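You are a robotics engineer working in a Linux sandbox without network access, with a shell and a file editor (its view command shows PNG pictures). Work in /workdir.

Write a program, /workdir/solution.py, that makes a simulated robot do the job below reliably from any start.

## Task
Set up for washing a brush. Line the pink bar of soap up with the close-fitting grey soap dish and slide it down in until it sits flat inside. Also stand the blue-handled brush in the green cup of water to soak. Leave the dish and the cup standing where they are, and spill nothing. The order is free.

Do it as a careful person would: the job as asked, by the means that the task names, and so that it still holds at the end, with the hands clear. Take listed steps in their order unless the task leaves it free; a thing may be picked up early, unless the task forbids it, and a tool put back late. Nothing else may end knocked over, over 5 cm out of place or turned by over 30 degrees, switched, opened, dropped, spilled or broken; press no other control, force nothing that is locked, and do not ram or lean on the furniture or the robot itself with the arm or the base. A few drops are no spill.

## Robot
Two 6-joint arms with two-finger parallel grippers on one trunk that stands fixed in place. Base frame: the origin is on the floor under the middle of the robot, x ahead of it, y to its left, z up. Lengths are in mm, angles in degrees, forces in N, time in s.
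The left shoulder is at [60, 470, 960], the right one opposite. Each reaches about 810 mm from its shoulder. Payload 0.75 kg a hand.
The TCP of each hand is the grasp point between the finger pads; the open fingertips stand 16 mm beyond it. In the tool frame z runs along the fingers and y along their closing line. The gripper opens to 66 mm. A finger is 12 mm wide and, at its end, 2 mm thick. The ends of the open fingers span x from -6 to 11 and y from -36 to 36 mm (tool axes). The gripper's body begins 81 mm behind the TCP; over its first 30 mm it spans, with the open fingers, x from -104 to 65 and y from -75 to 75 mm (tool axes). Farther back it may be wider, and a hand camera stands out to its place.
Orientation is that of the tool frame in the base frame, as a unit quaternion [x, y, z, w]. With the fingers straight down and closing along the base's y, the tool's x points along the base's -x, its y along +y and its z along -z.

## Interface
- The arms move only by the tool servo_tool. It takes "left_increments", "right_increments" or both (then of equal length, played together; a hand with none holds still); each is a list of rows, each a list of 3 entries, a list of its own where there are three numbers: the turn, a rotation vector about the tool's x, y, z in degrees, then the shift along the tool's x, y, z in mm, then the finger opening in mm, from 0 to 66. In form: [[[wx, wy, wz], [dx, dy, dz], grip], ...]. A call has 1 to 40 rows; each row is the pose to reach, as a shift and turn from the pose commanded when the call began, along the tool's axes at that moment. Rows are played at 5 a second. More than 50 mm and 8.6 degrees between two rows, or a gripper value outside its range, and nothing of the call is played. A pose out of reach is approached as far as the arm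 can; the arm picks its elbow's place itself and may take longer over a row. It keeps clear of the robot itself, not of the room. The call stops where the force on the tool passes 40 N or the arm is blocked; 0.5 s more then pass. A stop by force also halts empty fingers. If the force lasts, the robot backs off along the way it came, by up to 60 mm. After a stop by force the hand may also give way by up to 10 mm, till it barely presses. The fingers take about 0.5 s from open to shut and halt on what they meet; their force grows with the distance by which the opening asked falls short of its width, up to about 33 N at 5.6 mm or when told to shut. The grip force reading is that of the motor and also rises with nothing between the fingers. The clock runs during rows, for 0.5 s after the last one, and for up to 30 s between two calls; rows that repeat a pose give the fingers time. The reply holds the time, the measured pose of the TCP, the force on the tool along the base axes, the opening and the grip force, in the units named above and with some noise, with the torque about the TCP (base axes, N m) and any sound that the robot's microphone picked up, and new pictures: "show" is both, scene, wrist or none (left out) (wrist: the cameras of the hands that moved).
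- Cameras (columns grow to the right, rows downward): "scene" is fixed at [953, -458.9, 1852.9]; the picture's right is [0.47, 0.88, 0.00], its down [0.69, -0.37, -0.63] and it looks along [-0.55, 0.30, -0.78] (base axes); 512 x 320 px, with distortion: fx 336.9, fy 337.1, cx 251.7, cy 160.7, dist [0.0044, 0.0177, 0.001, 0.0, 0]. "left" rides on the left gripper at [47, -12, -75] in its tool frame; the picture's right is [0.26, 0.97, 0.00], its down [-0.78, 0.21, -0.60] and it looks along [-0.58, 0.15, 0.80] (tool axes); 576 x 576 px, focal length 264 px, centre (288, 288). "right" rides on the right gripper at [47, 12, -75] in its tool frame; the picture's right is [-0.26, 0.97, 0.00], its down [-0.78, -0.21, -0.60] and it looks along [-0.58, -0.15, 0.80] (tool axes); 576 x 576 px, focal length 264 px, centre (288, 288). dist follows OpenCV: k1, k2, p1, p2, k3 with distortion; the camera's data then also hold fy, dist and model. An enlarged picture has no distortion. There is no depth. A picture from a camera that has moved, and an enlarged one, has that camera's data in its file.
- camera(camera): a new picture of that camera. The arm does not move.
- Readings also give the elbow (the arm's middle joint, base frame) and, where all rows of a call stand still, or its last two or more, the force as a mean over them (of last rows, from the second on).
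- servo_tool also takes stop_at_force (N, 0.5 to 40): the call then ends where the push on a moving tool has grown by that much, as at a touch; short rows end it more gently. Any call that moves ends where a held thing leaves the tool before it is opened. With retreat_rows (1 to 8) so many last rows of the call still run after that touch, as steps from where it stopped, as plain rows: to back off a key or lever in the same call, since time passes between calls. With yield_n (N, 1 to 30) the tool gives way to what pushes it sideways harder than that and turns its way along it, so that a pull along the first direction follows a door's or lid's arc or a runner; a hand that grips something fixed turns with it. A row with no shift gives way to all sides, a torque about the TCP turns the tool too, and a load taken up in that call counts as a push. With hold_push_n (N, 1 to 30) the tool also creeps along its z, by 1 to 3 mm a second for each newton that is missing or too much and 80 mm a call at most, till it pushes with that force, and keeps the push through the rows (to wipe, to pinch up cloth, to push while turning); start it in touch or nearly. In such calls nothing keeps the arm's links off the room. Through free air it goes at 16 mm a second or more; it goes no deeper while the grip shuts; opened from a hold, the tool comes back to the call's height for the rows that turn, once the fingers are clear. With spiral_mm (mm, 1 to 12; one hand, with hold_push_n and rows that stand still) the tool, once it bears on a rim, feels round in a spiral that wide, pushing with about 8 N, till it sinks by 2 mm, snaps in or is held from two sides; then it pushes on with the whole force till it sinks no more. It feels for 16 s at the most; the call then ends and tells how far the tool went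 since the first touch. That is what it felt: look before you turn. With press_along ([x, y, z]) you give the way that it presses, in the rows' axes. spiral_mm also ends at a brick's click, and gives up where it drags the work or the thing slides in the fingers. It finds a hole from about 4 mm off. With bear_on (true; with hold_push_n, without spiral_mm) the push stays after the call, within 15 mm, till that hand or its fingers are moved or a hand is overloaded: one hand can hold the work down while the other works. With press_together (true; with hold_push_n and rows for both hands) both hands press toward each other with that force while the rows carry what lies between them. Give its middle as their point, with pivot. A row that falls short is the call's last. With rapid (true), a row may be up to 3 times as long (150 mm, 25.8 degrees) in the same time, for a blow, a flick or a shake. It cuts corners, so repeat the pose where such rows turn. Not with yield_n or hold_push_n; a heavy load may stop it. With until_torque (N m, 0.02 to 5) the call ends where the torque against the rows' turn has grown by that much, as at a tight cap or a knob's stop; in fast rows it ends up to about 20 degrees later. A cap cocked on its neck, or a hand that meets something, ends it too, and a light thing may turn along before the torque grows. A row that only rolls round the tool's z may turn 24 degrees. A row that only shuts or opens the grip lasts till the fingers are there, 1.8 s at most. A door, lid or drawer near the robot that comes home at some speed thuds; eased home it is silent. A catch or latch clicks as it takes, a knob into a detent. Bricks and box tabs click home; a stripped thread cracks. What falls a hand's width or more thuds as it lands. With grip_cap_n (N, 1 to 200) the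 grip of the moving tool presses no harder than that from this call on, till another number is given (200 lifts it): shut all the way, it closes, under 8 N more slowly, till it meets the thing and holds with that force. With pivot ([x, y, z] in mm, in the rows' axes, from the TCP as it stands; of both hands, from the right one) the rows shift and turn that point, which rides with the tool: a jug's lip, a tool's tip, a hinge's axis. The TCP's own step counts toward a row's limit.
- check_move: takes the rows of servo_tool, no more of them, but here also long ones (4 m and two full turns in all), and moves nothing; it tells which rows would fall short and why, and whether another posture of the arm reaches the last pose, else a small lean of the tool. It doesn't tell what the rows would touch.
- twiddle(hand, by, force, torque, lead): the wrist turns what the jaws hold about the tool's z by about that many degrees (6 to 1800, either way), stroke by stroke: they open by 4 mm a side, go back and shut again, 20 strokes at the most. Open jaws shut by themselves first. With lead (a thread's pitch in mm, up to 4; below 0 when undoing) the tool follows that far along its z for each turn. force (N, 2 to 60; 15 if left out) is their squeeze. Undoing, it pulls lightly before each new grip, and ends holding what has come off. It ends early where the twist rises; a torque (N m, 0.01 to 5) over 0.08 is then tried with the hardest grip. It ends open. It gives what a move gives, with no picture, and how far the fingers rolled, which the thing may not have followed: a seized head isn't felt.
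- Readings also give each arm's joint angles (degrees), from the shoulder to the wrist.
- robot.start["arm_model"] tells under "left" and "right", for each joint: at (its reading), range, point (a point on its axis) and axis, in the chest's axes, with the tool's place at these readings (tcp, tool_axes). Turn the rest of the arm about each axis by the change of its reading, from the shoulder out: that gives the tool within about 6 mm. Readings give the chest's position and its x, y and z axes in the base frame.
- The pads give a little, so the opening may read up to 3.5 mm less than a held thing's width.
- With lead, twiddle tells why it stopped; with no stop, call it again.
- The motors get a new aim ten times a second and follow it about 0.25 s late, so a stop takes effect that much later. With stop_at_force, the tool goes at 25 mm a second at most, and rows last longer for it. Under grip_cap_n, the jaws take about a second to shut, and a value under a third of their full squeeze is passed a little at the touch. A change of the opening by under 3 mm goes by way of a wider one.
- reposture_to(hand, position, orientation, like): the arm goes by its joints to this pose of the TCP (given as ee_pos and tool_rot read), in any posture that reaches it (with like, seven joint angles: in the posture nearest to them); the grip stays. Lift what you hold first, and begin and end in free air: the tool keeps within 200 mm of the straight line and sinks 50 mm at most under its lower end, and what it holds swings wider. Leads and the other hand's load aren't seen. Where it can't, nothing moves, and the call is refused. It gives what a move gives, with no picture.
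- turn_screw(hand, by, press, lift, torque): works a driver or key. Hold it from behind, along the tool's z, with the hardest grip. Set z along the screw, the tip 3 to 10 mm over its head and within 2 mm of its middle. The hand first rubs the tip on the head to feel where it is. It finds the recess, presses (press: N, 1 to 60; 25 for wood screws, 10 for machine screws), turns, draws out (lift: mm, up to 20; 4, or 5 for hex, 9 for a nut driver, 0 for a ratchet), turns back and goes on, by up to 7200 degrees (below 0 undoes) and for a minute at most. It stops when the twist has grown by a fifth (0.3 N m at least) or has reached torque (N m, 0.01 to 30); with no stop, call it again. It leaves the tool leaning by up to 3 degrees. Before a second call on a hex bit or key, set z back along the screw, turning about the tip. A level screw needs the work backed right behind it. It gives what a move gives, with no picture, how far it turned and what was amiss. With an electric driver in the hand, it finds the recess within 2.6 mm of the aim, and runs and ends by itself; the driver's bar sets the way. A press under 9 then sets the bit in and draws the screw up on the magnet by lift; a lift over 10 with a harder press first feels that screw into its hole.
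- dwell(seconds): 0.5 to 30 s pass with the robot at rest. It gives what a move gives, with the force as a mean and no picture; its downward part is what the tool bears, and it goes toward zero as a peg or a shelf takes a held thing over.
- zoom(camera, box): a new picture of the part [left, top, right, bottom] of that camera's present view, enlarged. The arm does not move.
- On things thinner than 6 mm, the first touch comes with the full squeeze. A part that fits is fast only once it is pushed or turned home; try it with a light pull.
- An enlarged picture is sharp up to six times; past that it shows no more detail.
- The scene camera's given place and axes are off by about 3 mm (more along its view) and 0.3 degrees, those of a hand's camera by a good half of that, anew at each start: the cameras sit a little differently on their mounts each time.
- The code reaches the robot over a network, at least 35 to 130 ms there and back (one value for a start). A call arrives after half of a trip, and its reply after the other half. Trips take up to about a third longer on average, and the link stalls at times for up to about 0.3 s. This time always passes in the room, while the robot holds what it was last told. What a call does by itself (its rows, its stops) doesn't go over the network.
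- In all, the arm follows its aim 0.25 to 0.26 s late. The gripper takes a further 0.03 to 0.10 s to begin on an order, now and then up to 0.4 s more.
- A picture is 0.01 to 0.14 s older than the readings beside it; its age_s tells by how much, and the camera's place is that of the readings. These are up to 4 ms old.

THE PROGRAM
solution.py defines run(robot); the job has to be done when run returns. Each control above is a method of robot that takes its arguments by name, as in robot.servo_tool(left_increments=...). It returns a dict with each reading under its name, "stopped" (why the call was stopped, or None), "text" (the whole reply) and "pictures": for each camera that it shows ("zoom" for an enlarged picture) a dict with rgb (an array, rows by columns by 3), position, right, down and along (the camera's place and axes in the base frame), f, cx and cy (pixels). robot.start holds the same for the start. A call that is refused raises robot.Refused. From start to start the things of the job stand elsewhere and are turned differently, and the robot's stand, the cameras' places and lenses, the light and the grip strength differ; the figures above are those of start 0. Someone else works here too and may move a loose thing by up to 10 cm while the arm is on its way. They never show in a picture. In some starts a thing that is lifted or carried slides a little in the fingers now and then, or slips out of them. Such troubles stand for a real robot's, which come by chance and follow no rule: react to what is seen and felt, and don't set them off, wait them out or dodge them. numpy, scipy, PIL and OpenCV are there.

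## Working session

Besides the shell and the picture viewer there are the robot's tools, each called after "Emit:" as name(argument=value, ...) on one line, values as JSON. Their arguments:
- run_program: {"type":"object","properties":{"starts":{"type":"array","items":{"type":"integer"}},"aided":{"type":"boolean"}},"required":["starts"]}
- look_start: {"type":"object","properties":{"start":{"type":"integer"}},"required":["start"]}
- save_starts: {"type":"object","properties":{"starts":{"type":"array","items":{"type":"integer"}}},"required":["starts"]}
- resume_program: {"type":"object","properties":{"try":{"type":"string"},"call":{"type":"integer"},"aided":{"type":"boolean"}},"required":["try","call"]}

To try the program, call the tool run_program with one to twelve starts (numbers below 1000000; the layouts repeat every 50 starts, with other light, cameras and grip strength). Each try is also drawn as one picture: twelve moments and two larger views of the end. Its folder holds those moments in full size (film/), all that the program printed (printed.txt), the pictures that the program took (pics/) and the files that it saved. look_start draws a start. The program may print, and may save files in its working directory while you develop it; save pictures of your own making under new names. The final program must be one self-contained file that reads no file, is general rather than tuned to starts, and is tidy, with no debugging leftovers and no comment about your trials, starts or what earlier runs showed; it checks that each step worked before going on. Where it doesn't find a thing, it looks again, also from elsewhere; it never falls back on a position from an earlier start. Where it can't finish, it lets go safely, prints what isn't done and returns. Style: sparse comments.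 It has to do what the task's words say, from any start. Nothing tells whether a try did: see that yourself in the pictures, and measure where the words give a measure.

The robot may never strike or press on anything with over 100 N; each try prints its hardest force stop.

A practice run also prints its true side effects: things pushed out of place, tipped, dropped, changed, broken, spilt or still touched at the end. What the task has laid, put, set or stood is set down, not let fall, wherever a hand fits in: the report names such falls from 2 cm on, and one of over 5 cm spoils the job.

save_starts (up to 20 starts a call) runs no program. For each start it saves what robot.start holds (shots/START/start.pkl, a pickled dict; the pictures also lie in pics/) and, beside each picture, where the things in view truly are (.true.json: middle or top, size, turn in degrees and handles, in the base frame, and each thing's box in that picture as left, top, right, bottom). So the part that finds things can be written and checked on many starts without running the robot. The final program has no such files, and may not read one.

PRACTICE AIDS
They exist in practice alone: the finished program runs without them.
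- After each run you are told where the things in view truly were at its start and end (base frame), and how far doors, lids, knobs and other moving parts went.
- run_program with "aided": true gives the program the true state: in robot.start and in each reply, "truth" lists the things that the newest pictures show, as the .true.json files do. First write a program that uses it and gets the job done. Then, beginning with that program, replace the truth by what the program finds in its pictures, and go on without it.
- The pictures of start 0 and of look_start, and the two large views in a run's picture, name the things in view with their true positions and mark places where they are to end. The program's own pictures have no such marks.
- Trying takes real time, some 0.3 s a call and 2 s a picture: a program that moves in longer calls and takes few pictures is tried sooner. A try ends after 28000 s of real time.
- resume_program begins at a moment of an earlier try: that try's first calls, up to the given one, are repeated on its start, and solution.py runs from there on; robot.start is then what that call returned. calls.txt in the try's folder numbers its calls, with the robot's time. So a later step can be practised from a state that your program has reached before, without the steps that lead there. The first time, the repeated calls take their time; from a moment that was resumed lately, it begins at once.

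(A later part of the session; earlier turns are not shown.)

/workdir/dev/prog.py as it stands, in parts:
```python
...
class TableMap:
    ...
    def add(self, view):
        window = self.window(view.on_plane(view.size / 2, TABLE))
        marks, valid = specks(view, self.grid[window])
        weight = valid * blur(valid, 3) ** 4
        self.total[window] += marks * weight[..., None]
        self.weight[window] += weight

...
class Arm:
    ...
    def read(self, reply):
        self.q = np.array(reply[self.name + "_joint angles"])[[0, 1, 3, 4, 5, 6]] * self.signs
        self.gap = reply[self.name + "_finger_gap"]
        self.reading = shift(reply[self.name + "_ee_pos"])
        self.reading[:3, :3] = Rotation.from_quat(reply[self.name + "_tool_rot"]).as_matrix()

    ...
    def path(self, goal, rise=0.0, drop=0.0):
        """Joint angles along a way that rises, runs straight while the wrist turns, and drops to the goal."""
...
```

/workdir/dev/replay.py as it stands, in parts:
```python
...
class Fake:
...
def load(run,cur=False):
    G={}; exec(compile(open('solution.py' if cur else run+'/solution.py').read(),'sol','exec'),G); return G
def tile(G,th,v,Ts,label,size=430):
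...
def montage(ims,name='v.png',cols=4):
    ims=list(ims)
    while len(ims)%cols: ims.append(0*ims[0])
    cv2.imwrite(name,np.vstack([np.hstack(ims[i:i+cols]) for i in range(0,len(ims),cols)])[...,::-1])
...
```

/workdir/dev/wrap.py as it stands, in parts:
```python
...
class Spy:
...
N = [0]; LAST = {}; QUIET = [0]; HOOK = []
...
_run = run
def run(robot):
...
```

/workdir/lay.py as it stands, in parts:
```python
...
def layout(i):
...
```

```bash
cd /workdir; cat src/f_job*
```

```text
# ---------------------------------------------------------------- the job

def raised(T, height):
    return shift(0, 0, height) @ T


def excess(value, scale):
    return (np.maximum(value, 0) / scale) ** 2


class Job:
    def __init__(self, robot):
        self.robot = robot
        self.arms = [Arm(robot, "left"), Arm(robot, "right")]
        self.dish, self.cup = Dish(), Cup()
        self.soap, self.brush = Soap(self.dish), Brush(self.cup)
        self.things = [self.dish, self.cup, self.soap, self.brush]
        self.scene = View(robot.start["pictures"]["scene"])
        self.map = TableMap()

    # ------------------------------------------------------------ seeing

    def enlarge(self, pixel, width, beyond):
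        size = np.minimum(np.array([1, 0.625]) * max(width, 86), self.scene.size)
        corner = np.clip(pixel - size / 2, 0, self.scene.size - size)
        box = np.r_[corner, corner + size].round().astype(int).tolist()
        view = View(self.robot.zoom(camera="scene", box=box)["pictures"]["zoom"])
        for arm in self.arms:
            arm.hide_in(view, beyond)
        return view

    def zoom(self, point, width=380):
        return self.enlarge(self.scene.project(point), width / self.scene.mm_per_pixel(point), point)

    def sweep(self):
        """Enlarged pictures of the whole work area; they also go into the map."""
        middle = np.array([480, 0, TABLE])
        width = max(440 / self.scene.mm_per_pixel(middle), 86)
        stride = np.array([0.88, 0.53]) * width
        uv = self.scene.project(np.array(list(product(range(250, 760, 25), range(-550, 560, 25), [TABLE]))))
        uv = uv[self.scene.shows(uv) & (sample(self.scene.table, uv) > 0)]
        counts = np.ceil(np.ptp(uv, axis=0) / stride)
        first = (uv.min(0) + uv.max(0) - counts * stride) / 2
        cells, numbers = np.unique((uv - first) // stride, axis=0, return_counts=True)
        views = [self.enlarge(first + (cell + 0.5) * stride, width, middle) for cell in cells[numbers > 6]]
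        for view in views:
            self.map.add(view)
        return views

    def hand_view(self, arm):
        """The hand's picture, and whether it told where the hand truly is."""
        view = arm.picture()
        true = self.map.locate(view, arm.pose, arm.mount)
        if true is not None:
            arm.error = change_between(arm.reading, true)
        view.pose = arm.pose @ arm.mount
        return view, true is not None

    def leeway(self, thing):
        """A loose thing that touches another may be tilted."""
        points = carry(thing.pose, thing.points)
        propped = thing.holder and any(other.distance(points).min() < 2 for other in self.others(thing))
        return LOOSE if propped else LYING

    def others(self, *left_out):
        carried = [arm.load for arm in self.arms]
        return [thing for thing in self.things if thing.pose is not None and thing not in [*left_out, *carried]]

    def confirm(self, thing, point):
        """Look closely round the point for the thing."""
        view = self.zoom(point)
        found = thing.detect(view)
        if thing.pose is not None and thing.holder is None:
            T, support, visible = thing.fit([view], thing.pose)
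            found.append((thing.merit(view, T, support) * min(1, visible / 0.35), T))
        merit, T = max(found, key=lambda item: item[0], default=(0, None))
        if merit > 0.5:
            thing.pose = T
        return merit > 0.5

    def spot(self, thing, views):
        found = sorted((item for view in views for item in thing.detect(view)), key=lambda item: -item[0])
        return any(self.confirm(thing, carry(T, thing.points).mean(0)) for merit, T in found[:3] if merit > 0.2)

    def find(self, thing, views=()):
        if thing.pose is not None and self.confirm(thing, carry(thing.pose, thing.points).mean(0)):
            return
        if self.spot(thing, views) or self.spot(thing, self.sweep()):
            return
        for arm in self.arms:
            if arm.load is None:
                for y in (330, 80):
                    self.travel(arm, shift(390, y * arm.side, 1110) @ turn("y", 195))
                    view, located = self.hand_view(arm)
                    merit, T = max(thing.detect(view), key=lambda item: item[0], default=(0, None))
                    if merit > (0.55 if located else 0.4):
                        thing.pose = T
                        return self.park(arm)
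                self.park(arm)
        raise Setback(f"the {thing.name} is not to be seen")

    def at_home(self, thing, views):
        """Look for the thing in its holder and judge how it sits there."""
        homes = thing.homes()
        shares = [thing.coloured_share(views[0], T) for T in homes]
        fits = [thing.fit(views, homes[k], LOOSE * [1, 1, 0.3, 0.2, 0.2, 0.5]) for k in np.argsort(shares)[-3:]]
        T, support, visible = max(fits, key=lambda fit: fit[1])
        if support < 0.4 or visible < 0.3 or thing.coloured_share(views[0], T) < 0.3:
            return False
        thing.pose = T
        return thing.is_home()

    # ------------------------------------------------------------ planning

    def clearance(self, arm, q, gap, obstacles, carried=None):
        """The least distance of the arm, and of what it carries, from the table and the obstacles."""
        tool = shift(arm.error[3:]) @ arm.frames(q)[2]
        tips = np.vstack([finger(gap, -1), finger(gap, 1)] + ([] if carried is None else [carried]))
        parts = [(carry(tool, tips), -6), (carry(tool, BODY), 3), (arm.links(q, tool), 45)]
        least = np.inf
        for points, radius in parts:
            walls = np.minimum(790 - points[..., 0], 680 - np.abs(points[..., 1]))
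            floor = points[..., 2] - TABLE + (28 if radius < 0 else 0)
            distances = [walls, floor] + [thing.distance(points) for thing in obstacles]
            least = np.minimum(least, np.min(distances, axis=(0, -1)) - radius)
        return least

    def strain(self, arm, poses, thing, left_out, rise):
        """How awkward it is to come down to each tool pose."""
        flat = poses.reshape(-1, 4, 4)
        total = np.zeros(len(flat))
        for share in (0, 0.33, 0.67, 1):
            usable = np.isfinite(total)
            q, lean = arm.solve(shift(share * rise * UP - arm.error[3:]) @ flat[usable])
            lean = lean / (1 + 2 * share)
            slack = np.minimum(q - JOINT_LIMITS[0], JOINT_LIMITS[1] - q)[:, [0, 1, 3, 4, 5]].min(1)
            room = np.full(len(q), -1.0)
            fits = (lean < 16) & (slack > 3)
            room[fits] = self.clearance(arm, q[fits], thing.opening, self.others(thing, *left_out))
            cost = excess(lean, 3.5) + excess(55 - q[:, 2], 20) + excess(20 - slack, 10) + excess(30 - room, 11)
            total[usable] = np.maximum(total[usable], np.where(room > 0, cost, np.inf))
        return total.reshape(poses.shape[:-2])

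    def home_strain(self, arm, thing, grasps):
        left_out = [self.dish] if thing is self.soap else []
        return self.strain(arm, thing.homes()[:, None] @ grasps, thing, left_out, thing.stages[0])

    def rests(self, thing):
        """Poses on the bare table where the thing can be laid."""
        places = np.array(list(product(range(280, 600, 35), range(-420, 421, 40), [TABLE + thing.rest])))
        poses = (shift(places)[:, None] @ turn("z", np.arange(0, 360, 20))).reshape(-1, 4, 4)
        points = carry(poses, thing.hull)
        room = np.min([self.map.room(points) + 12] + [other.distance(points) for other in self.others(thing)],
                      axis=(0, -1))
        return poses[room > min(35, np.percentile(room, 95))]

    def onward(self, thing, rests):
        """The least strain of taking the thing home from each of the rests."""
        return np.min([self.strain(arm, rests[:, None] @ thing.grasps, thing, [], 60)
                       + thing.grasp_strain + self.home_strain(arm, thing, thing.grasps).min(0)
                       for arm in self.arms], axis=(0, 2))

    def choose_grasp(self, thing):
        left_out = [self.dish] if thing is self.soap and self.leeway(thing) is LOOSE else []
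        taking = np.array([self.strain(arm, thing.pose @ thing.grasps, thing, left_out, 70) for arm in self.arms])
        taking += thing.grasp_strain
        cost = taking + [self.home_strain(arm, thing, thing.grasps).min(0) for arm in self.arms]
        if cost.min() > DETOUR:
            rests = self.rests(thing)
            onward = self.onward(thing, rests)[:, None]
            laying = [(self.strain(arm, rests[:, None] @ thing.grasps, thing, [], 60) + onward).min(0)
                      for arm in self.arms]
            cost = np.minimum(cost, taking + laying + DETOUR)
        if np.isinf(cost.min()):
            raise Setback("it cannot be reached")
        a, g = np.unravel_index(cost.argmin(), cost.shape)
        return self.arms[a], thing.grasps[g]

    def choose_rest(self, arm, thing, onward=True):
        rests = self.rests(thing)
        cost = self.strain(arm, rests @ arm.grasp, thing, [], 60)
        cost += norm(rests[:, :3, 3] - arm.pose[:3, 3], axis=1) / 400
        if onward:
            cost += self.onward(thing, rests)
        return rests[cost.argmin()], cost.min()

    # ------------------------------------------------------------ moving

    def travel(self, arm, T):
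        """Go to the true pose T by the lowest way that keeps clear of everything."""
        goal = arm.joints_for(T)
        carried = carry(inv(arm.grasp), arm.load.hull) if arm.load else None
        best, most = None, -np.inf
        for rise, drop in sorted(product((0, 25, 60, 110, 170, 240), (0, 25, 60, 110, 170)), key=sum):
            path = arm.path(goal, rise, drop)
            room = self.clearance(arm, path, arm.gap, self.others(), carried)
            spare = min(room.min() - min(room[0], room[-1], 35), room[20:-20].min() - (22 if arm.load else 35))
            if spare > most:
                best, most = path, spare
            if spare > -2:
                break
        arm.follow(best)
        arm.settle(goal, within=5)

    def back_off(self, arm):
        """Rise out of the work, opening the fingers if they hold nothing."""
        if arm.load is None and arm.grip < 30:
            arm.set_grip(44)
        lowest = carry(arm.pose @ inv(arm.grasp), arm.load.hull)[:, 2].min() if arm.load else arm.pose[2, 3] - 16
        height = (110 if arm.load is self.brush else 50) + TABLE - lowest
        if height > 5:
            arm.move(raised(arm.pose, height))

    def park(self, arm):
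        T = shift(300, 470 * arm.side, 1160) @ turn("y", 180)
        if norm(arm.reading[:3, 3] - T[:3, 3]) > 40:
            if arm.reading[2, 3] < 1100 or abs(arm.q[3]) > 30:
                self.travel(arm, nudge(T, arm.error))
            arm.reposture(T)
        if arm.grip != 66:
            arm.set_grip(66)

    def descend(self, arm, sight, stages, within):
        """Come down in stages, looking and correcting at each; `sight` tells the pose to reach."""
        goal = sight()
        for height in stages:
            for _ in range(3):
                arm.move(raised(goal, height))
                goal = sight()
                if norm((arm.pose - goal)[:2] @ [3, 0, 10, 1]) < within:
                    break
        return goal

    # ------------------------------------------------------------ handling

    def track(self, thing, views, leeway):
        T, support, visible = thing.fit(views, thing.pose, leeway)
        if support < 0.5 and visible > 0.2:
            raise Setback(f"the {thing.name} is not where it was")
        if visible > 0.2:
            thing.pose = T

    def pick(self, thing):
        arm, grasp = self.choose_grasp(thing)

        def sight():
            wrist, located = self.hand_view(arm)
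            views = [wrist, self.zoom(thing.pose[:3, 3])] if located else [wrist]
            self.track(thing, views, self.leeway(thing) if located else LOOSE * [0.3, 0.3, 1, 1, 1, 1])
            return thing.pose @ grasp

        self.travel(arm, raised(thing.pose @ grasp, 85))
        sight()
        if thing.opening < 66:
            arm.set_grip(thing.opening)
        arm.move(raised(thing.pose @ grasp, 45))
        goal = self.descend(arm, sight, (thing.rest + 18,), 2.5)
        arm.move(goal, step=8, touching=True)
        sight()
        arm.set_grip(0)
        if not thing.widths[0] < arm.gap < thing.widths[1]:
            arm.set_grip(thing.opening)
            raise Setback("the fingers missed it")
        arm.load, arm.grasp = thing, inv(thing.pose) @ arm.pose
        arm.move(raised(arm.pose, 48))
        return arm

    def look_at_load(self, arm):
        """Measure how the load sits in the fingers; returns views in which it is masked."""
        thing = arm.load
        wrist, located = self.hand_view(arm)
        guess = arm.pose @ inv(arm.grasp)
        scene = self.zoom(guess[:3, 3] + guess[:3, 0] * (thing is self.brush) * 90, 520)
        views = [wrist] if thing is self.soap else [scene] + [wrist] * located
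        T, support, visible = thing.fit(views, guess, GRIPPED, reaches=(16, 10, 6, 3, 2, 1.5))
        if support > 0.35:
            arm.grasp = inv(T) @ arm.pose
        thing.pose = arm.pose @ inv(arm.grasp)
        for view in (wrist, scene):
            view.hide(carry(thing.pose, thing.points))
        return [scene, wrist] if located else views

    def release(self, arm, goal):
        thing = arm.load
        arm.move(goal, step=5, touching=True)
        thing.pose, arm.load = arm.pose @ inv(arm.grasp), None
        arm.set_grip(thing.parting)
        if abs(thing.pose[2, 0]) > 0.7:
            arm.move(arm.pose @ shift(0, 0, -70))
        else:
            arm.move(raised(arm.pose, 65))

    def lay_down(self, arm, rest):
        def sight():
            self.look_at_load(arm)
            return rest @ arm.grasp

        self.travel(arm, raised(rest @ arm.grasp, 50))
        self.release(arm, self.descend(arm, sight, (15,), 8))

    def place(self, arm):
        thing = arm.load
        self.look_at_load(arm)
        self.find(thing.holder)
        cost = self.home_strain(arm, thing, arm.grasp[None])[:, 0]
        if cost.min() > DETOUR:
            rest, other_cost = self.choose_rest(arm, thing)
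            if other_cost + DETOUR < cost.min():
                return self.lay_down(arm, rest)
        if np.isinf(cost.min()):
            raise Setback(f"the {thing.holder.name} cannot be reached")

        def sight():
            self.track(thing.holder, self.look_at_load(arm), LYING)
            return thing.homes()[cost.argmin()] @ arm.grasp

        self.travel(arm, raised(thing.homes()[cost.argmin()] @ arm.grasp, thing.stages[0]))
        self.release(arm, self.descend(arm, sight, thing.stages[1:], 2 if thing is self.soap else 5))
        wrist, located = self.hand_view(arm)
        self.at_home(thing, [self.zoom(thing.pose[:3, 3])] + [wrist] * located)

    def survey(self):
        """With the hands out of the way, find everything; returns the things that are not home yet."""
        for arm in self.arms:
            self.park(arm)
        views = [] if self.map.weight.any() else self.sweep()
        for holder in (self.dish, self.cup):
            self.find(holder, views)
        left = [thing for thing in (self.soap, self.brush)
                if not self.at_home(thing, [self.zoom(thing.homes()[:, :3, 3].mean(0))])]
        for thing in left:
            self.find(thing, views)
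        return left

    def work(self):
        left = [self.soap, self.brush]
        for _ in range(ROUNDS):
            try:
                arm = next((arm for arm in self.arms if arm.load), None)
                if arm is None:
                    left = self.survey()
                    if not left:
                        break
                    arm = self.pick(left[0])
                self.place(arm)
            except Setback as setback:
                print(f"Trying again: {setback}.")
                for arm in self.arms:
                    self.back_off(arm)
        return left


DETOUR, ROUNDS = 6.0, 8


def run(robot):
    left = Job(robot).work()
    for thing in left:
        print(f"Not done: the {thing.name} is not in the {thing.holder.name}.")
    if not left:
        print("Done: the soap lies in the dish and the brush stands in the cup.")
```

```bash
cd /workdir; cat dev/wrap.py; cat dev/replay.py; cat lay.py; cat dev/t4.py; ls runs dev
```

```text
# ================= DEV ONLY
import pickle, time, traceback
np.set_printoptions(precision=1, suppress=True, linewidth=200, floatmode='fixed')
class Spy:
    def __init__(s, robot):
        s._r = robot; s.start = robot.start; s.Refused = robot.Refused; s.log = [('start', {}, s.pack(robot.start))]
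    def pack(s, r):
        r = dict(r)
        r['pictures'] = {k: dict(p, rgb=cv2.imencode('.png', p['rgb'])[1]) for k, p in r.get('pictures', {}).items()}
        return r
    def __getattr__(s, name):
        def f(**k):
            try: r = getattr(s._r, name)(**k)
            except s.Refused as e:
                s.log.append((name, k, str(e))); raise
            if not type(s._r).__name__ == 'Fake': s.log.append((name, k, s.pack(r)))
            N[0] += 1
            if r.get('stopped'): print('   STOPPED', N[0], r['stopped'])
            LAST.update({a: b for a, b in r.items() if a != 'pictures'})
            return r
        return f
N = [0]; LAST = {}; QUIET = [0]; HOOK = []
def pose_s(T):
    return f"{T[:3,3]} yaw {heading(T[:3,0]):.1f} pitch {np.degrees(np.arcsin(np.clip(-T[2,0],-1,1))):.1f} roll {np.degrees(np.arcsin(np.clip(T[2,1],-1,1))):.1f}"
def patch(cls, name, after):
    orig = getattr(cls, name)
    def f(s, *a, **k):
        t0 = time.time(); r = orig(s, *a, **k); after(s, r, time.time() - t0, *a, **k); return r
    setattr(cls, name, f)
_det = Thing.detect
def det(s, view):
    QUIET[0] += 1
    try: r = _det(s, view)
    finally: QUIET[0] -= 1
    if r: print(f'   #{N[0]} detect {s.name}', [(round(float(m), 2), T[:2, 3].round().tolist(), round(heading(T[:3, 0]))) for m, T in r])
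    for h in HOOK: h('detect', s, [view], [T for m, T in r])
    return r
Thing.detect = det
def a_fit(s, r, dt, views, guess, *a, **k):
    if QUIET[0]: return
    print(f'   #{N[0]} fit {s.name} v{len(views)} sup {r[1]:.2f} vis {r[2]:.2f} {pose_s(r[0])} d {change_between(np.eye(4), inv(guess) @ r[0])}')
    for h in HOOK: h('fit', s, views, [r[0]])
patch(Thing, 'fit', a_fit)
patch(Job, 'hand_view', lambda s, r, dt, arm: print(f'   #{N[0]} hand {arm.name} located {r[1]} err {arm.error} mount {arm.mount[:3,3]} at {arm.pose[:3,3]} {dt:.1f}s'))
def a_follow(s, r, dt, path, *a, **k):
    print(f'   #{N[0]} t{LAST["clock"]} follow {s.name} miss {change_between(s.frames(path[-1])[2], s.reading)} lag {np.array2string(s.q - s.aim, precision=2)} q {s.q} F {norm(LAST[s.name + "_wrist_force"]):.0f} gap {s.gap}')
patch(Arm, 'follow', a_follow)
patch(Arm, 'set_grip', lambda s, r, dt, g: print(f'   #{N[0]} grip {s.name} {g} gap {s.gap} force {LAST[s.name + "_finger_force"]}'))
patch(Job, 'choose_grasp', lambda s, r, dt, th: print(f'#{N[0]} GRASP {th.name} {r[0].name} tilt {np.degrees(np.arcsin(-r[1][2,0])):.0f} at {pose_s(th.pose)} {dt:.1f}s'))
patch(Job, 'choose_rest', lambda s, r, dt, *a, **k: print(f'#{N[0]} REST {pose_s(r[0])} cost {r[1]:.1f} {dt:.1f}s'))
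patch(Job, 'pick', lambda s, r, dt, th: print(f'#{N[0]} PICKED {th.name} gap {r.gap}'))
patch(Job, 'look_at_load', lambda s, r, dt, arm: print(f'   #{N[0]} inhand {pose_s(turn("y",180) @ inv(arm.grasp))}'))
patch(Job, 'release', lambda s, r, dt, *a: print(f'#{N[0]} RELEASED'))
patch(Job, 'at_home', lambda s, r, dt, th, v: print(f'#{N[0]} HOME? {th.name} {r}', pose_s(inv(th.holder.pose) @ th.pose) if th.pose is not None else ''))
_run = run
def run(robot):
    spy = Spy(robot); t0 = time.process_time()
    try: _run(spy)
    except Exception: print(traceback.format_exc())
    finally:
        print('cpu', round(time.process_time() - t0), 'calls', N[0])
        if not type(robot).__name__ == 'Fake': pickle.dump(spy.log, open('log.pkl', 'wb'))
        print('.\n' * 60)
"""python dev/replay.py RUN [name filter] [first call] [last call] [--cur]: replays a run, draws fits."""
import sys,pickle,cv2,numpy as np,io,contextlib
def unpack(r):
    r=dict(r); r['pictures']={k:dict(p,rgb=cv2.imdecode(p['rgb'],1)) for k,p in r['pictures'].items()}; return r
class End(BaseException): pass
class Fake:
    replay=1
    class Refused(Exception): pass
    def __init__(s,run,last=9999):
        s.log=pickle.load(open(run+'/log.pkl','rb')); s.start=unpack(s.log[0][2]); s.i=0; s.last=last
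    def __getattr__(s,name):
        def f(**k):
            s.i+=1
            if s.i>=len(s.log) or s.i>s.last: raise End
            n,kk,r=s.log[s.i]
            if n!=name: print('DIVERGED',s.i,n,name); raise End
            if isinstance(r,str): raise s.Refused(r)
            return unpack(r)
        return f
def load(run,cur=False):
    G={}; exec(compile(open('solution.py' if cur else run+'/solution.py').read(),'sol','exec'),G); return G
def tile(G,th,v,Ts,label,size=430):
    P=[G['carry'](T,th.points) for T in Ts]
    im=v.rgb.astype(np.uint8).copy()
    if P:
        uv=v.project(np.vstack(P)); lo=np.clip(uv.min(0),0,v.size); hi=np.clip(uv.max(0),0,v.size)
    else: lo,hi=np.zeros(2),v.size
    c=(lo+hi)/2; h=max((hi-lo).max()/2*1.25,40); s=size/(2*h)
    M=np.array([[s,0,size/2-s*c[0]],[0,s,size/2-s*c[1]]]); im=cv2.warpAffine(im,M,(size,size),flags=cv2.INTER_CUBIC)
    hid=cv2.warpAffine(v.hidden,M,(size,size),flags=cv2.INTER_NEAREST)
    cv2.drawContours(im,cv2.findContours(hid,cv2.RETR_LIST,cv2.CHAIN_APPROX_NONE)[0],-1,(255,160,0),1)
    for p in P:
        w,_=G['outline'](v,p)
        for u in v.project(w@p)@M[:,:2].T+M[:,2]:
            if abs(u).max()<2000: cv2.circle(im,tuple((u*16).round().astype(int).tolist()),18,(0,255,0),-1,cv2.LINE_AA,4)
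    cv2.putText(im,label,(4,14),0,0.5,(255,255,0),2); cv2.putText(im,label,(4,14),0,0.5,(0,0,0),1)
    return im
def montage(ims,name='v.png',cols=4):
    ims=list(ims)
    while len(ims)%cols: ims.append(0*ims[0])
    cv2.imwrite(name,np.vstack([np.hstack(ims[i:i+cols]) for i in range(0,len(ims),cols)])[...,::-1])
if __name__=='__main__':
    cur='--cur' in sys.argv; a=[x for x in sys.argv[1:] if x!='--cur']
    run=a[0]; filt=a[1] if len(a)>1 else ''; first=int(a[2]) if len(a)>2 else 0; last=int(a[3]) if len(a)>3 else 9999
    G=load(run,cur); ims=[]; seen=set()
    def hook(kind,th,views,Ts):
        n=G['N'][0]
        if n>=first and all(f in kind+th.name for f in filt.split(',')):
            for v in views:
                if (n,id(v),th.name,kind) not in seen: seen.add((n,id(v),th.name,kind)); ims.append(tile(G,th,v,Ts,f'{n} {kind} {th.name}'))
    G['HOOK'].append(hook); out=io.StringIO()
    with contextlib.redirect_stdout(out):
        try: G['run'](Fake(run,last))
        except End: pass
    open('replay.txt','w').write(out.getvalue()); print(len(ims),'tiles')
    if ims: montage(ims[:16])
import json,numpy as np
def layout(i):
    t=json.load(open(f'/workdir/shots/{i}/pics/000_scene.true.json'))['things']
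    d={}
    for x in t:
        n=x['name']
        if n=='brush soap': d['soap']=(np.array(x['centre']),x['yaw'])
        if n=='soap dish' and 'top' in x: d['dish']=(np.array(x['top']),x['yaw'])
        if n=='blue flat brush': d['brush']=(np.array(x['centre']),x['yaw'])
        if n=='mixing cup': d['cup']=(np.array(x['centre']),x['yaw'])
    return d
import sys,pickle,time; sys.path.insert(0,'dev'); sys.path.insert(0,'.')
from prog import *
from lay import layout
np.set_printoptions(precision=0,suppress=True,linewidth=200,floatmode='fixed')
class R: pass
for i in map(int,sys.argv[1:]) if sys.argv[1:] else range(50):
    r=R(); r.start=pickle.load(open(f'shots/{i}/start.pkl','rb')); J=Job(r); L=layout(i)
    J.map.weight[(J.map.grid[...,0]>np.min([L[k][0][0] for k in L])-60)&(J.map.grid[...,0]<640)]=1
    for th in J.things:
        p,y=L[th.name]; th.pose=shift(p[0],p[1],TABLE+th.rest)@turn('z',y)@shift(-20*(th.name=='brush'),0,0)
    out=f'{i:2d}'
    for th in (J.soap,J.brush):
        t0=time.time()
        try: arm,g=J.choose_grasp(th)
        except Setback as e: out+=f' | {th.name} {e}'; continue
        c=J.home_strain(arm,th,g[None])[:,0]; q,lean=arm.solve(th.pose@g); q2,l2=arm.solve(th.homes()[c.argmin()]@g)
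        out+=f' | {th.name} {arm.name[0]} {"F" if g[1,1]<0 else " "} tilt {np.degrees(np.arcsin(-g[2,0])):3.0f} pick {J.strain(arm,(th.pose@g)[None],th,[],70)[0]:4.1f} lean {lean:2.0f} home {c.min():4.1f} lean {l2:2.0f} {q2[2:]} {time.time()-t0:.1f}s'
        if th is J.soap: th.pose=th.homes()[0]
    print(out)
dev:
base0.py
e1.py
e2.py
e3.py
fit0.py
kin.py
perc.py
prog.py
reg.py
replay.py
shape.py
t1.py
t2.py
t3.py
t4.py
t5.py
tips.py
views10.pkl
wrap.py

runs:
004_start10
005_start10
005_start63
006_start10
006_start63
007_start10
008_start10
009_start1
009_start12
009_start2
009_start3
009_start5
009_start6
009_start7
009_start9
```

```bash
cd /workdir; python - <<'E'
s=open('dev/wrap.py').read()
s=s.replace("""def run(robot):
    spy = Spy(robot); t0 = time.process_time()
    try: _run(spy)
    except Exception: print(traceback.format_exc())
    finally:
        print('cpu', round(time.process_time() - t0), 'calls', N[0])
        if not type(robot).__name__ == 'Fake': pickle.dump(spy.log, open('log.pkl', 'wb'))
        print('.\\n' * 60)
""","""def run(robot):
    import io, contextlib
    spy = Spy(robot); t0 = time.process_time(); out = io.StringIO(); real = type(robot).__name__ != 'Fake'
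    try:
        with contextlib.redirect_stdout(out):
            try: _run(spy)
            except Exception: print(traceback.format_exc())
    finally:
        text = out.getvalue()
        if real:
            pickle.dump(spy.log, open('log.pkl', 'wb')); open('dev.txt', 'w').write(text)
            print('\\n'.join(l[:110] for l in text.splitlines() if l[:1] not in ' #')[-500:])
            print('cpu', round(time.process_time() - t0), 'calls', N[0])
        else: print(text)
""")
open('dev/wrap.py','w').write(s)
E
ls runs/009_start1 runs/009_start1/pics | head -30; grep -v follow runs/009_start1/printed.txt | cut -c1-190 | head -70
```

```text
runs/009_start1:
calls.txt
film
film.png
log.pkl
pics
printed.txt
solution.py

runs/009_start1/pics:
000_left.json
000_left.png
000_right.json
000_right.png
000_scene.json
000_scene.png
003_zoom.json
003_zoom.png
004_zoom.json
004_zoom.png
005_zoom.json
005_zoom.png
006_zoom.json
006_zoom.png
007_zoom.json
007_zoom.png
008_zoom.json
008_zoom.png
009_zoom.json
009_zoom.png
   #12 detect dish [(0.33, [326.0, -316.0], 90)]
   #12 detect dish [(0.47, [510.0, -132.0], 30), (0.16, [457.0, -65.0], 104)]
   #12 detect dish [(0.55, [535.0, -137.0], 119)]
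   #13 detect dish [(0.57, [535.0, -137.0], 119), (0.0, [439.0, -89.0], 0)]
   #13 detect cup [(1.0, [467.0, 296.0], 0)]
   #13 detect cup [(1.0, [467.0, 295.0], 0)]
   #14 detect cup [(1.0, [467.0, 295.0], 0)]
   #15 fit soap v1 sup 0.00 vis 1.00 [ 534.6 -137.1  885.0] yaw 119.2 pitch -0.0 roll 0.0 d [0.0 0.0 0.0 0.0 0.0 0.0]
   #15 fit soap v1 sup 0.00 vis 1.00 [ 534.6 -137.1  885.0] yaw -60.8 pitch -0.0 roll 0.0 d [ 0.0  0.0  0.0  0.0 -0.0  0.0]
#15 HOME? soap False 
   #16 fit brush v1 sup 0.00 vis 1.00 [439.5 311.4 999.2] yaw -30.0 pitch 72.0 roll 0.0 d [ 0.0  0.0 -0.0 -0.0 -0.0  0.0]
   #16 fit brush v1 sup 0.00 vis 1.00 [437.1 306.3 999.2] yaw -20.0 pitch 72.0 roll 0.0 d [-0.0 -0.0 -0.0  0.0  0.0  0.0]
   #16 fit brush v1 sup 0.00 vis 1.00 [435.7 301.0 999.2] yaw -10.0 pitch 72.0 roll 0.0 d [ 0.0 -0.0  0.0  0.0  0.0  0.0]
#16 HOME? brush False 
   #16 detect soap [(0.89, [558.0, -294.0], -6)]
   #16 detect soap [(0.85, [559.0, -294.0], -6)]
   #16 detect soap [(0.0, [719.0, 287.0], 0)]
   #17 detect soap [(0.91, [559.0, -294.0], -6)]
   #17 detect brush [(0.96, [387.0, 15.0], -69)]
   #18 detect brush [(0.96, [387.0, 15.0], -69)]
#18 GRASP soap right tilt -10 at [ 558.7 -293.8  875.0] yaw -5.8 pitch -0.0 roll 0.0 0.0s
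   #21 hand right located True err [-0.4 -3.1  1.5 -4.1 -1.7  2.6] mount [ 45.0  13.1 -75.1] at [ 549.6 -295.6  970.3] 2.4s
   #22 fit soap v2 sup 0.89 vis 1.71 [ 559.0 -293.9  875.0] yaw -5.8 pitch -0.0 roll 0.0 d [ 0.0  0.0 -0.0  0.3 -0.1  0.0]
   #27 hand right located True err [-0.3 -3.3  1.6 -4.0 -1.5  2.1] mount [ 45.0  13.1 -75.1] at [ 552.7 -293.7  925.9] 1.6s
   #28 fit soap v2 sup 0.77 vis 1.54 [ 559.1 -294.0  875.0] yaw -5.6 pitch -0.0 roll 0.0 d [ 0.0  0.0  0.2  0.1 -0.1  0.0]
   #31 hand right located True err [-0.3 -3.3  1.5 -4.3 -1.9  2.3] mount [ 45.1  13.1 -75.1] at [ 553.8 -293.1  915.5] 1.9s
   #32 fit soap v2 sup 0.81 vis 1.50 [ 559.0 -294.1  875.0] yaw -5.6 pitch -0.0 roll 0.0 d [ 0.0  0.0 -0.0 -0.1 -0.2  0.0]
   #34 hand right located True err [-0.2 -3.2  1.7 -3.9 -1.3  1.7] mount [ 45.1  13.2 -75.3] at [ 553.2 -292.3  881.2] 1.4s
   #35 fit soap v2 sup 0.81 vis 1.40 [ 559.2 -294.0  875.0] yaw -5.3 pitch -0.0 roll 0.0 d [0.0 0.0 0.3 0.2 0.1 0.0]
   #36 grip right 0 gap 53.1 force 32.8
#38 PICKED soap gap 53.1
   #39 hand right located True err [-0.5 -3.2  1.7 -3.9 -1.6  2.4] mount [ 45.1  13.2 -75.3] at [ 553.2 -292.4  927.9] 1.5s
   #40 fit soap v1 sup 0.84 vis 0.81 [ 560.4 -291.9  922.5] yaw -5.8 pitch 5.2 roll -11.2 d [-10.8   5.2   0.0   0.9   1.9  -0.2]
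   #40 inhand [-6.1 -1.2 -6.6] yaw 179.4 pitch 15.0 roll -10.6
   #41 detect dish [(0.49, [535.0, -138.0], 119), (0.0, [439.0, -89.0], 0)]
   #41 fit dish v1 sup 0.50 vis 0.76 [ 534.7 -137.5  860.0] yaw 119.1 pitch -0.0 roll 0.0 d [ 0.0  0.0 -0.1 -0.4  0.1  0.0]
   #51 detect dish [(0.4, [308.0, -334.0], 0)]
   #51 detect dish [(0.2, [459.0, -70.0], 101), (0.5, [510.0, -131.0], 30)]
   #51 detect dish [(0.48, [535.0, -138.0], 119)]
   #52 detect dish [(0.46, [535.0, -138.0], 120), (0.23, [458.0, -66.0], 101)]
   #52 fit dish v1 sup 0.47 vis 0.76 [ 534.7 -137.5  860.0] yaw 119.2 pitch -0.0 roll 0.0 d [ 0.0  0.0 -0.0 -0.3  0.1  0.0]
   #53 detect dish [(0.49, [535.0, -138.0], 120), (0.0, [439.0, -88.0], 0)]
   #53 fit dish v1 sup 0.50 vis 0.76 [ 534.7 -137.5  860.0] yaw 119.2 pitch -0.0 roll 0.0 d [ 0.0  0.0 -0.0 -0.4  0.1  0.0]
   #54 detect dish [(0.39, [308.0, -334.0], 0)]
   #54 fit dish v1 sup 0.00 vis 0.00 [ 534.6 -137.1  860.0] yaw 119.2 pitch -0.0 roll 0.0 d [0.0 0.0 0.0 0.0 0.0 0.0]
   #56 hand left located True err [ 0.6  0.1  3.0 -6.0 -8.5  0.3] mount [ 42.4 -11.8 -72.2] at [ 383.6  321.9 1111.2] 2.8s
   #56 detect dish [(0.27, [486.0, 279.0], 42)]
   #58 hand left located True err [ 0.3  0.8  3.1 -6.8 -6.9 -0.1] mount [ 42.4 -11.8 -72.1] at [ 387.2   82.0 1108.4] 2.3s
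Trying again: the dish is not to be seen.
   #61 hand right located True err [-0.4 -3.2  1.6 -4.3 -1.7  2.3] mount [ 45.1  13.2 -75.3] at [ 552.0 -291.9  937.4] 1.8s
   #62 fit soap v1 sup 0.87 vis 0.83 [ 559.1 -291.1  932.4] yaw -6.0 pitch 3.4 roll -16.5 d [-5.4 -1.7 -0.7 -0.2  0.2  0.4]
   #62 inhand [-6.0 -1.4 -6.1] yaw 179.1 pitch 13.2 roll -16.0
   #63 detect dish [(0.47, [535.0, -138.0], 120), (0.0, [439.0, -88.0], 0)]
   #63 fit dish v1 sup 0.47 vis 0.76 [ 534.6 -137.5  860.0] yaw 119.5 pitch -0.0 roll 0.0 d [ 0.0  0.0  0.3 -0.3  0.2  0.0]
   #73 detect dish [(0.46, [326.0, -316.0], 90)]
   #73 detect dish [(0.15, [456.0, -64.0], 111), (0.53, [510.0, -132.0], 29)]
   #73 detect dish [(0.46, [535.0, -138.0], 119)]
   #74 detect dish [(0.45, [535.0, -138.0], 119), (0.25, [458.0, -64.0], 107)]
   #74 fit dish v1 sup 0.45 vis 0.76 [ 534.5 -137.6  860.0] yaw 118.9 pitch -0.0 roll 0.0 d [ 0.0  0.0 -0.3 -0.4  0.3  0.0]
   #75 detect dish [(0.46, [326.0, -316.0], 90)]
   #75 fit dish v1 sup 0.00 vis 0.00 [ 534.6 -137.1  860.0] yaw 119.2 pitch -0.0 roll 0.0 d [0.0 0.0 0.0 0.0 0.0 0.0]
   #76 detect dish [(0.49, [535.0, -137.0], 119), (0.0, [438.0, -88.0], 0)]
   #76 fit dish v1 sup 0.49 vis 0.76 [ 534.6 -137.4  860.0] yaw 119.3 pitch -0.0 roll 0.0 d [ 0.0  0.0  0.1 -0.3  0.1  0.0]
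   #78 hand left located True err [ 0.7  0.1  3.1 -6.2 -8.6  0.3] mount [ 42.4 -11.8 -72.2] at [ 391.1  327.8 1112.0] 1.8s
   #78 detect dish [(0.28, [485.0, 276.0], 45)]
   #80 hand left located True err [ 0.3  1.0  3.1 -6.9 -7.3  0.1] mount [ 42.4 -11.8 -72.1] at [ 388.3   84.8 1108.5] 3.0s
Trying again: the dish is not to be seen.
   #82 hand right located True err [ 0.0 -3.8  1.6 -3.2 -1.0  7.5] mount [ 45.1  13.2 -75.3] at [ 553.1 -291.2  942.6] 1.4s
   #83 fit soap v1 sup 0.88 vis 0.83 [ 560.1 -290.3  937.7] yaw -5.9 pitch 2.6 roll -16.6 d [-0.5 -0.3 -0.1 -0.1  0.0  0.1]
   #83 inhand [-5.9 -1.5 -6.0] yaw 179.1 pitch 12.9 roll -16.6
```

```bash
cd /workdir; python dev/replay.py runs/009_start1 "" 13 42; python -c "
from lay import layout; print(layout(1))"
```

```text
47 tiles
{'soap': (array([ 563., -288.,  875.]), -6.0), 'dish': (array([ 538., -132.,  870.]), -61.0), 'brush': (array([400.,  -2., 866.]), -70.0), 'cup': (array([472., 303., 910.]), -165.0)}
```

View /workdir/v.png

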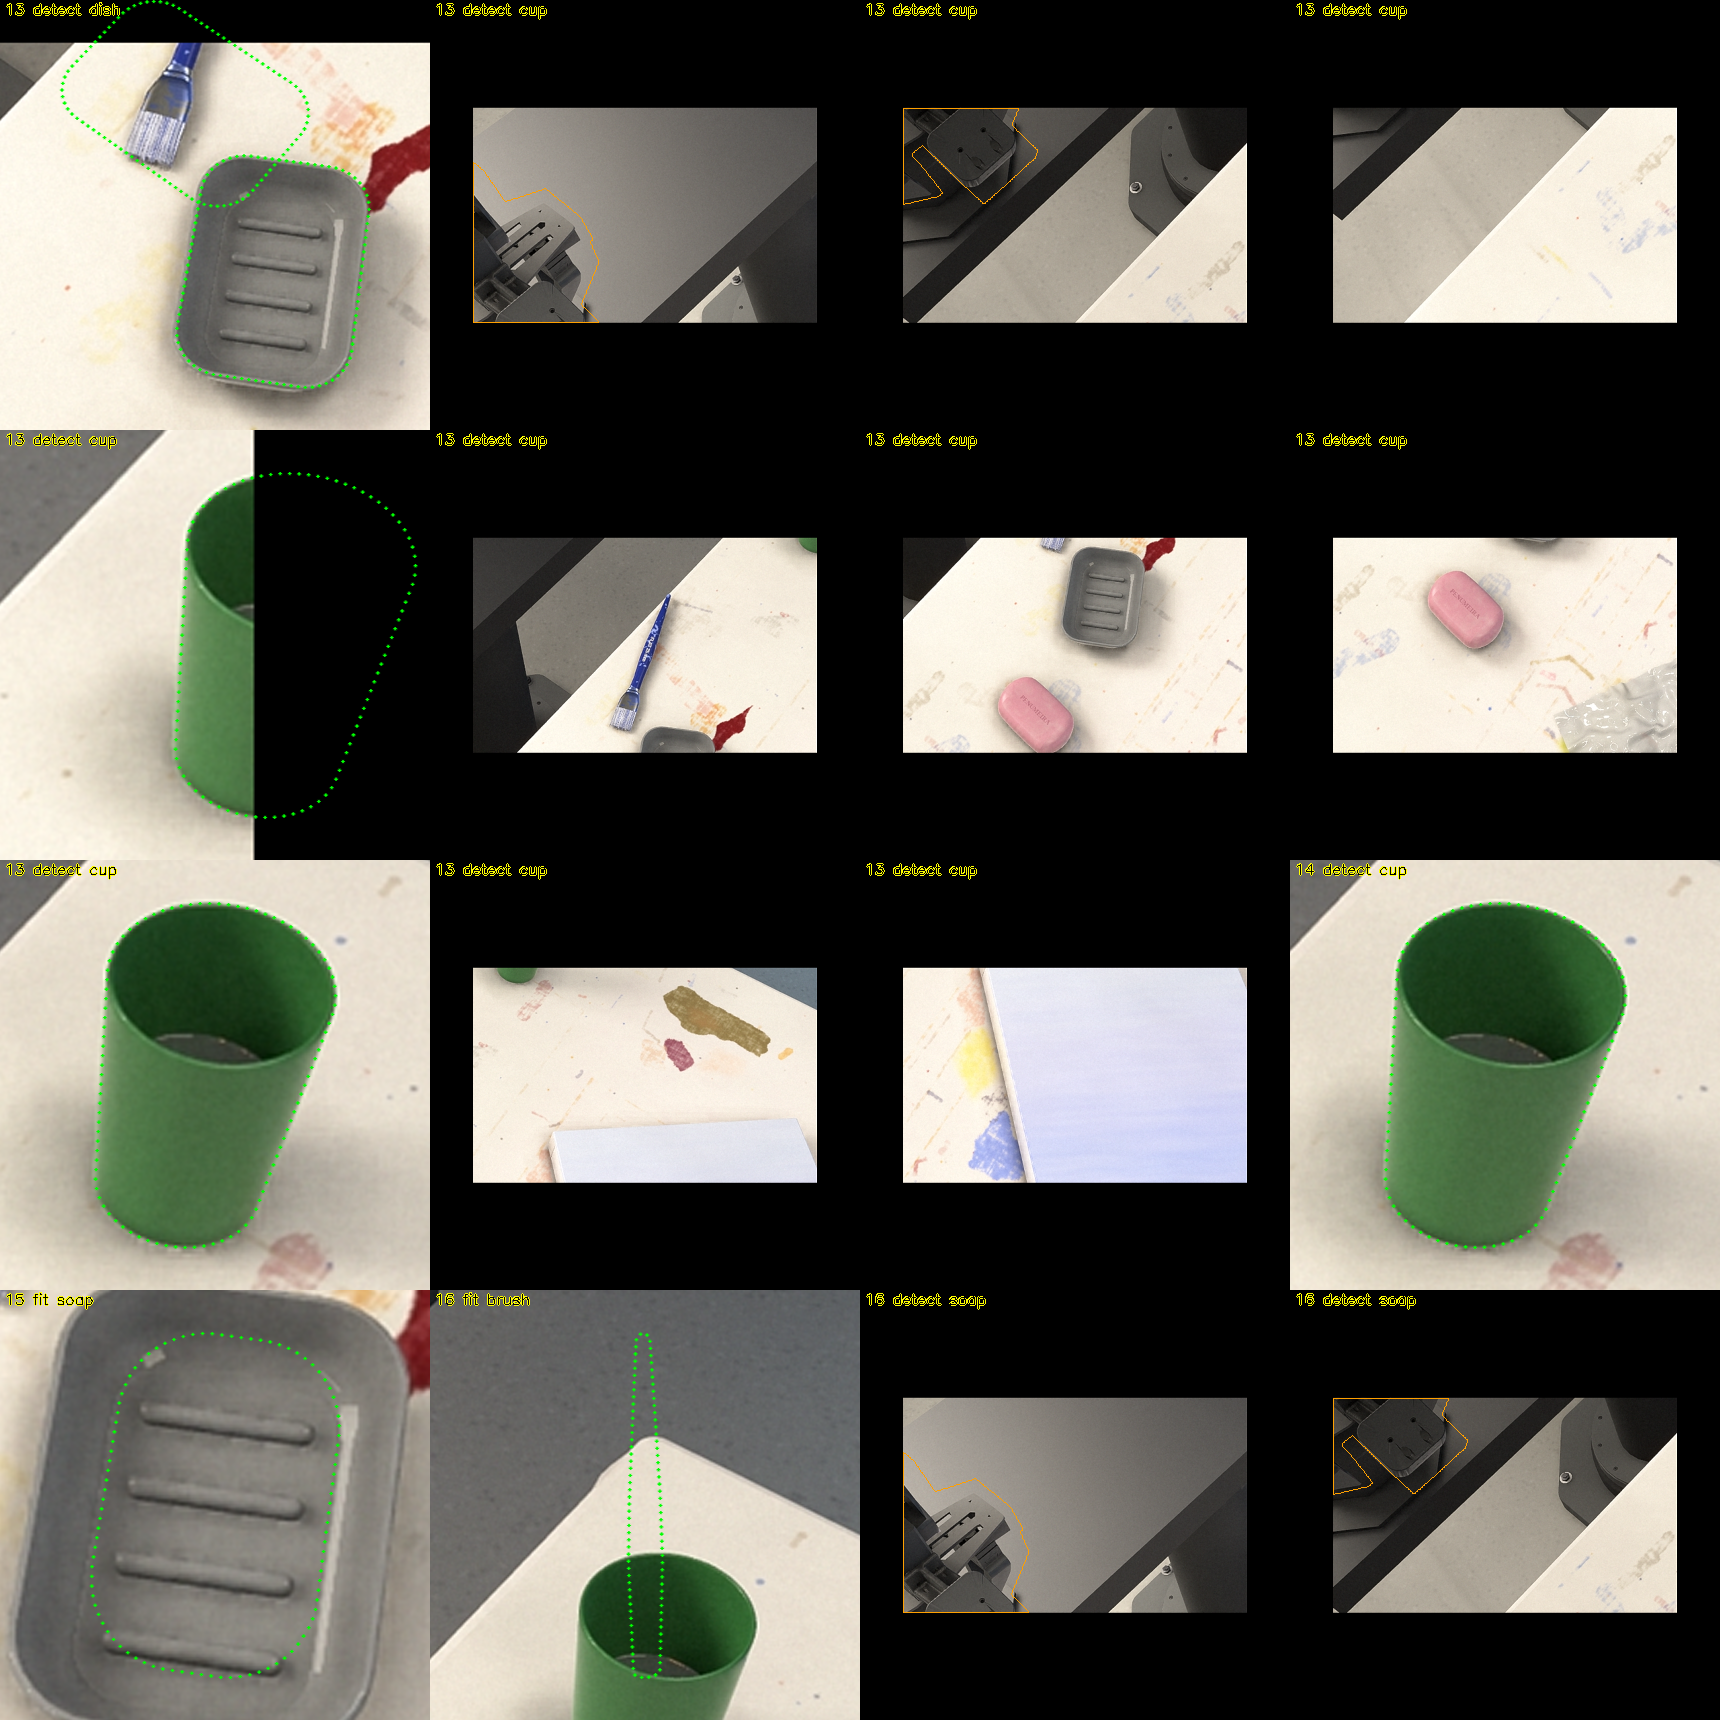

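```bash
cd /workdir; cat shots/1/pics/000_scene.true.json | head -c 2500; echo; python - <<'E'
import json,collections
c=collections.defaultdict(list)
for i in range(50):
    for x in json.load(open(f'shots/{i}/pics/000_scene.true.json'))['things']:
        if x['name'] in('brush soap','soap dish','blue flat brush','mixing cup'):
            c[x['name'],'top' in x].append(tuple(x.get('size',[])))
for k,v in c.items(): print(k,collections.Counter(v))
E
```

```text
{"time_s": 0.0, "things": [{"name": "brush soap", "centre": [563.0, -288.0, 875.0], "size": [87.0, 57.0, 30.0], "yaw": -6.0, "tilt": 0, "foot_top_z": [860.0, 890.0], "box": [223, 256, 249, 283]}, {"name": "soap dish", "top": [538.0, -132.0, 870.0], "size": [91.0, 56.0], "yaw": -61.0}, {"name": "blue flat brush", "centre": [400.0, -2.0, 866.0], "size": [188.0, 26.0, 12.0], "yaw": -70.0, "tilt": 1, "foot_top_z": [858.0, 874.0], "box": [240, 164, 259, 205]}, {"name": "mixing cup", "centre": [472.0, 303.0, 910.0], "size": [74.0, 72.0, 100.0], "yaw": -165.0, "tilt": 0, "foot_top_z": [860.0, 960.0], "box": [303, 120, 324, 149]}, {"name": "blue flat brush bristles", "centre": [437.0, -100.0, 864.0], "moves": "turns", "axis": [0.94, 0.35, 0.0], "pivot": [433.0, -91.0, 864.0], "now": 0.4, "shut_open": [0.0, 55.0], "box": [237, 204, 246, 212]}, {"name": "soap dish", "centre": [538.0, -132.0, 872.0], "size": [125.0, 90.0, 24.0], "yaw": -61.0, "tilt": 0, "foot_top_z": [860.0, 884.0], "box": [244, 210, 274, 246]}]}
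('brush soap', False) Counter({(87.0, 57.0, 30.0): 50})
('soap dish', True) Counter({(91.0, 56.0): 50})
('blue flat brush', False) Counter({(188.0, 26.0, 12.0): 50})
('mixing cup', False) Counter({(74.0, 72.0, 100.0): 50})
('soap dish', False) Counter({(125.0, 90.0, 24.0): 49})
```

```bash
cd /workdir; cat > dev/one.py <<'E'
"""python dev/one.py RUN filter calls... [--cur]: large tiles of chosen calls"""
import sys; sys.path.insert(0,'dev')
from replay import *
cur='--cur' in sys.argv; a=[x for x in sys.argv[1:] if x!='--cur']
ims=[]
for spec in a:
    run,filt,calls=spec.split(':'); calls=list(map(int,calls.split(',')))
    G=load('runs/'+run,cur); seen=set()
    def hook(kind,th,views,Ts):
        n=G['N'][0]
        if n in calls and all(f in kind+th.name for f in filt.split(',')) and Ts:
            for v in views:
                if (n,id(v),th.name,kind) not in seen: seen.add((n,id(v),th.name,kind)); ims.append(tile(G,th,v,Ts[:1],f'{run} {n} {kind} {th.name}',560))
    G['HOOK'].append(hook)
    with contextlib.redirect_stdout(io.StringIO()):
        try: G['run'](Fake('runs/'+run,max(calls)))
        except End: pass
print(len(ims)); montage(ims[:9],cols=3)
E
python dev/one.py 009_start1:fit:22,35,40,41,62
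```

```text
7
```

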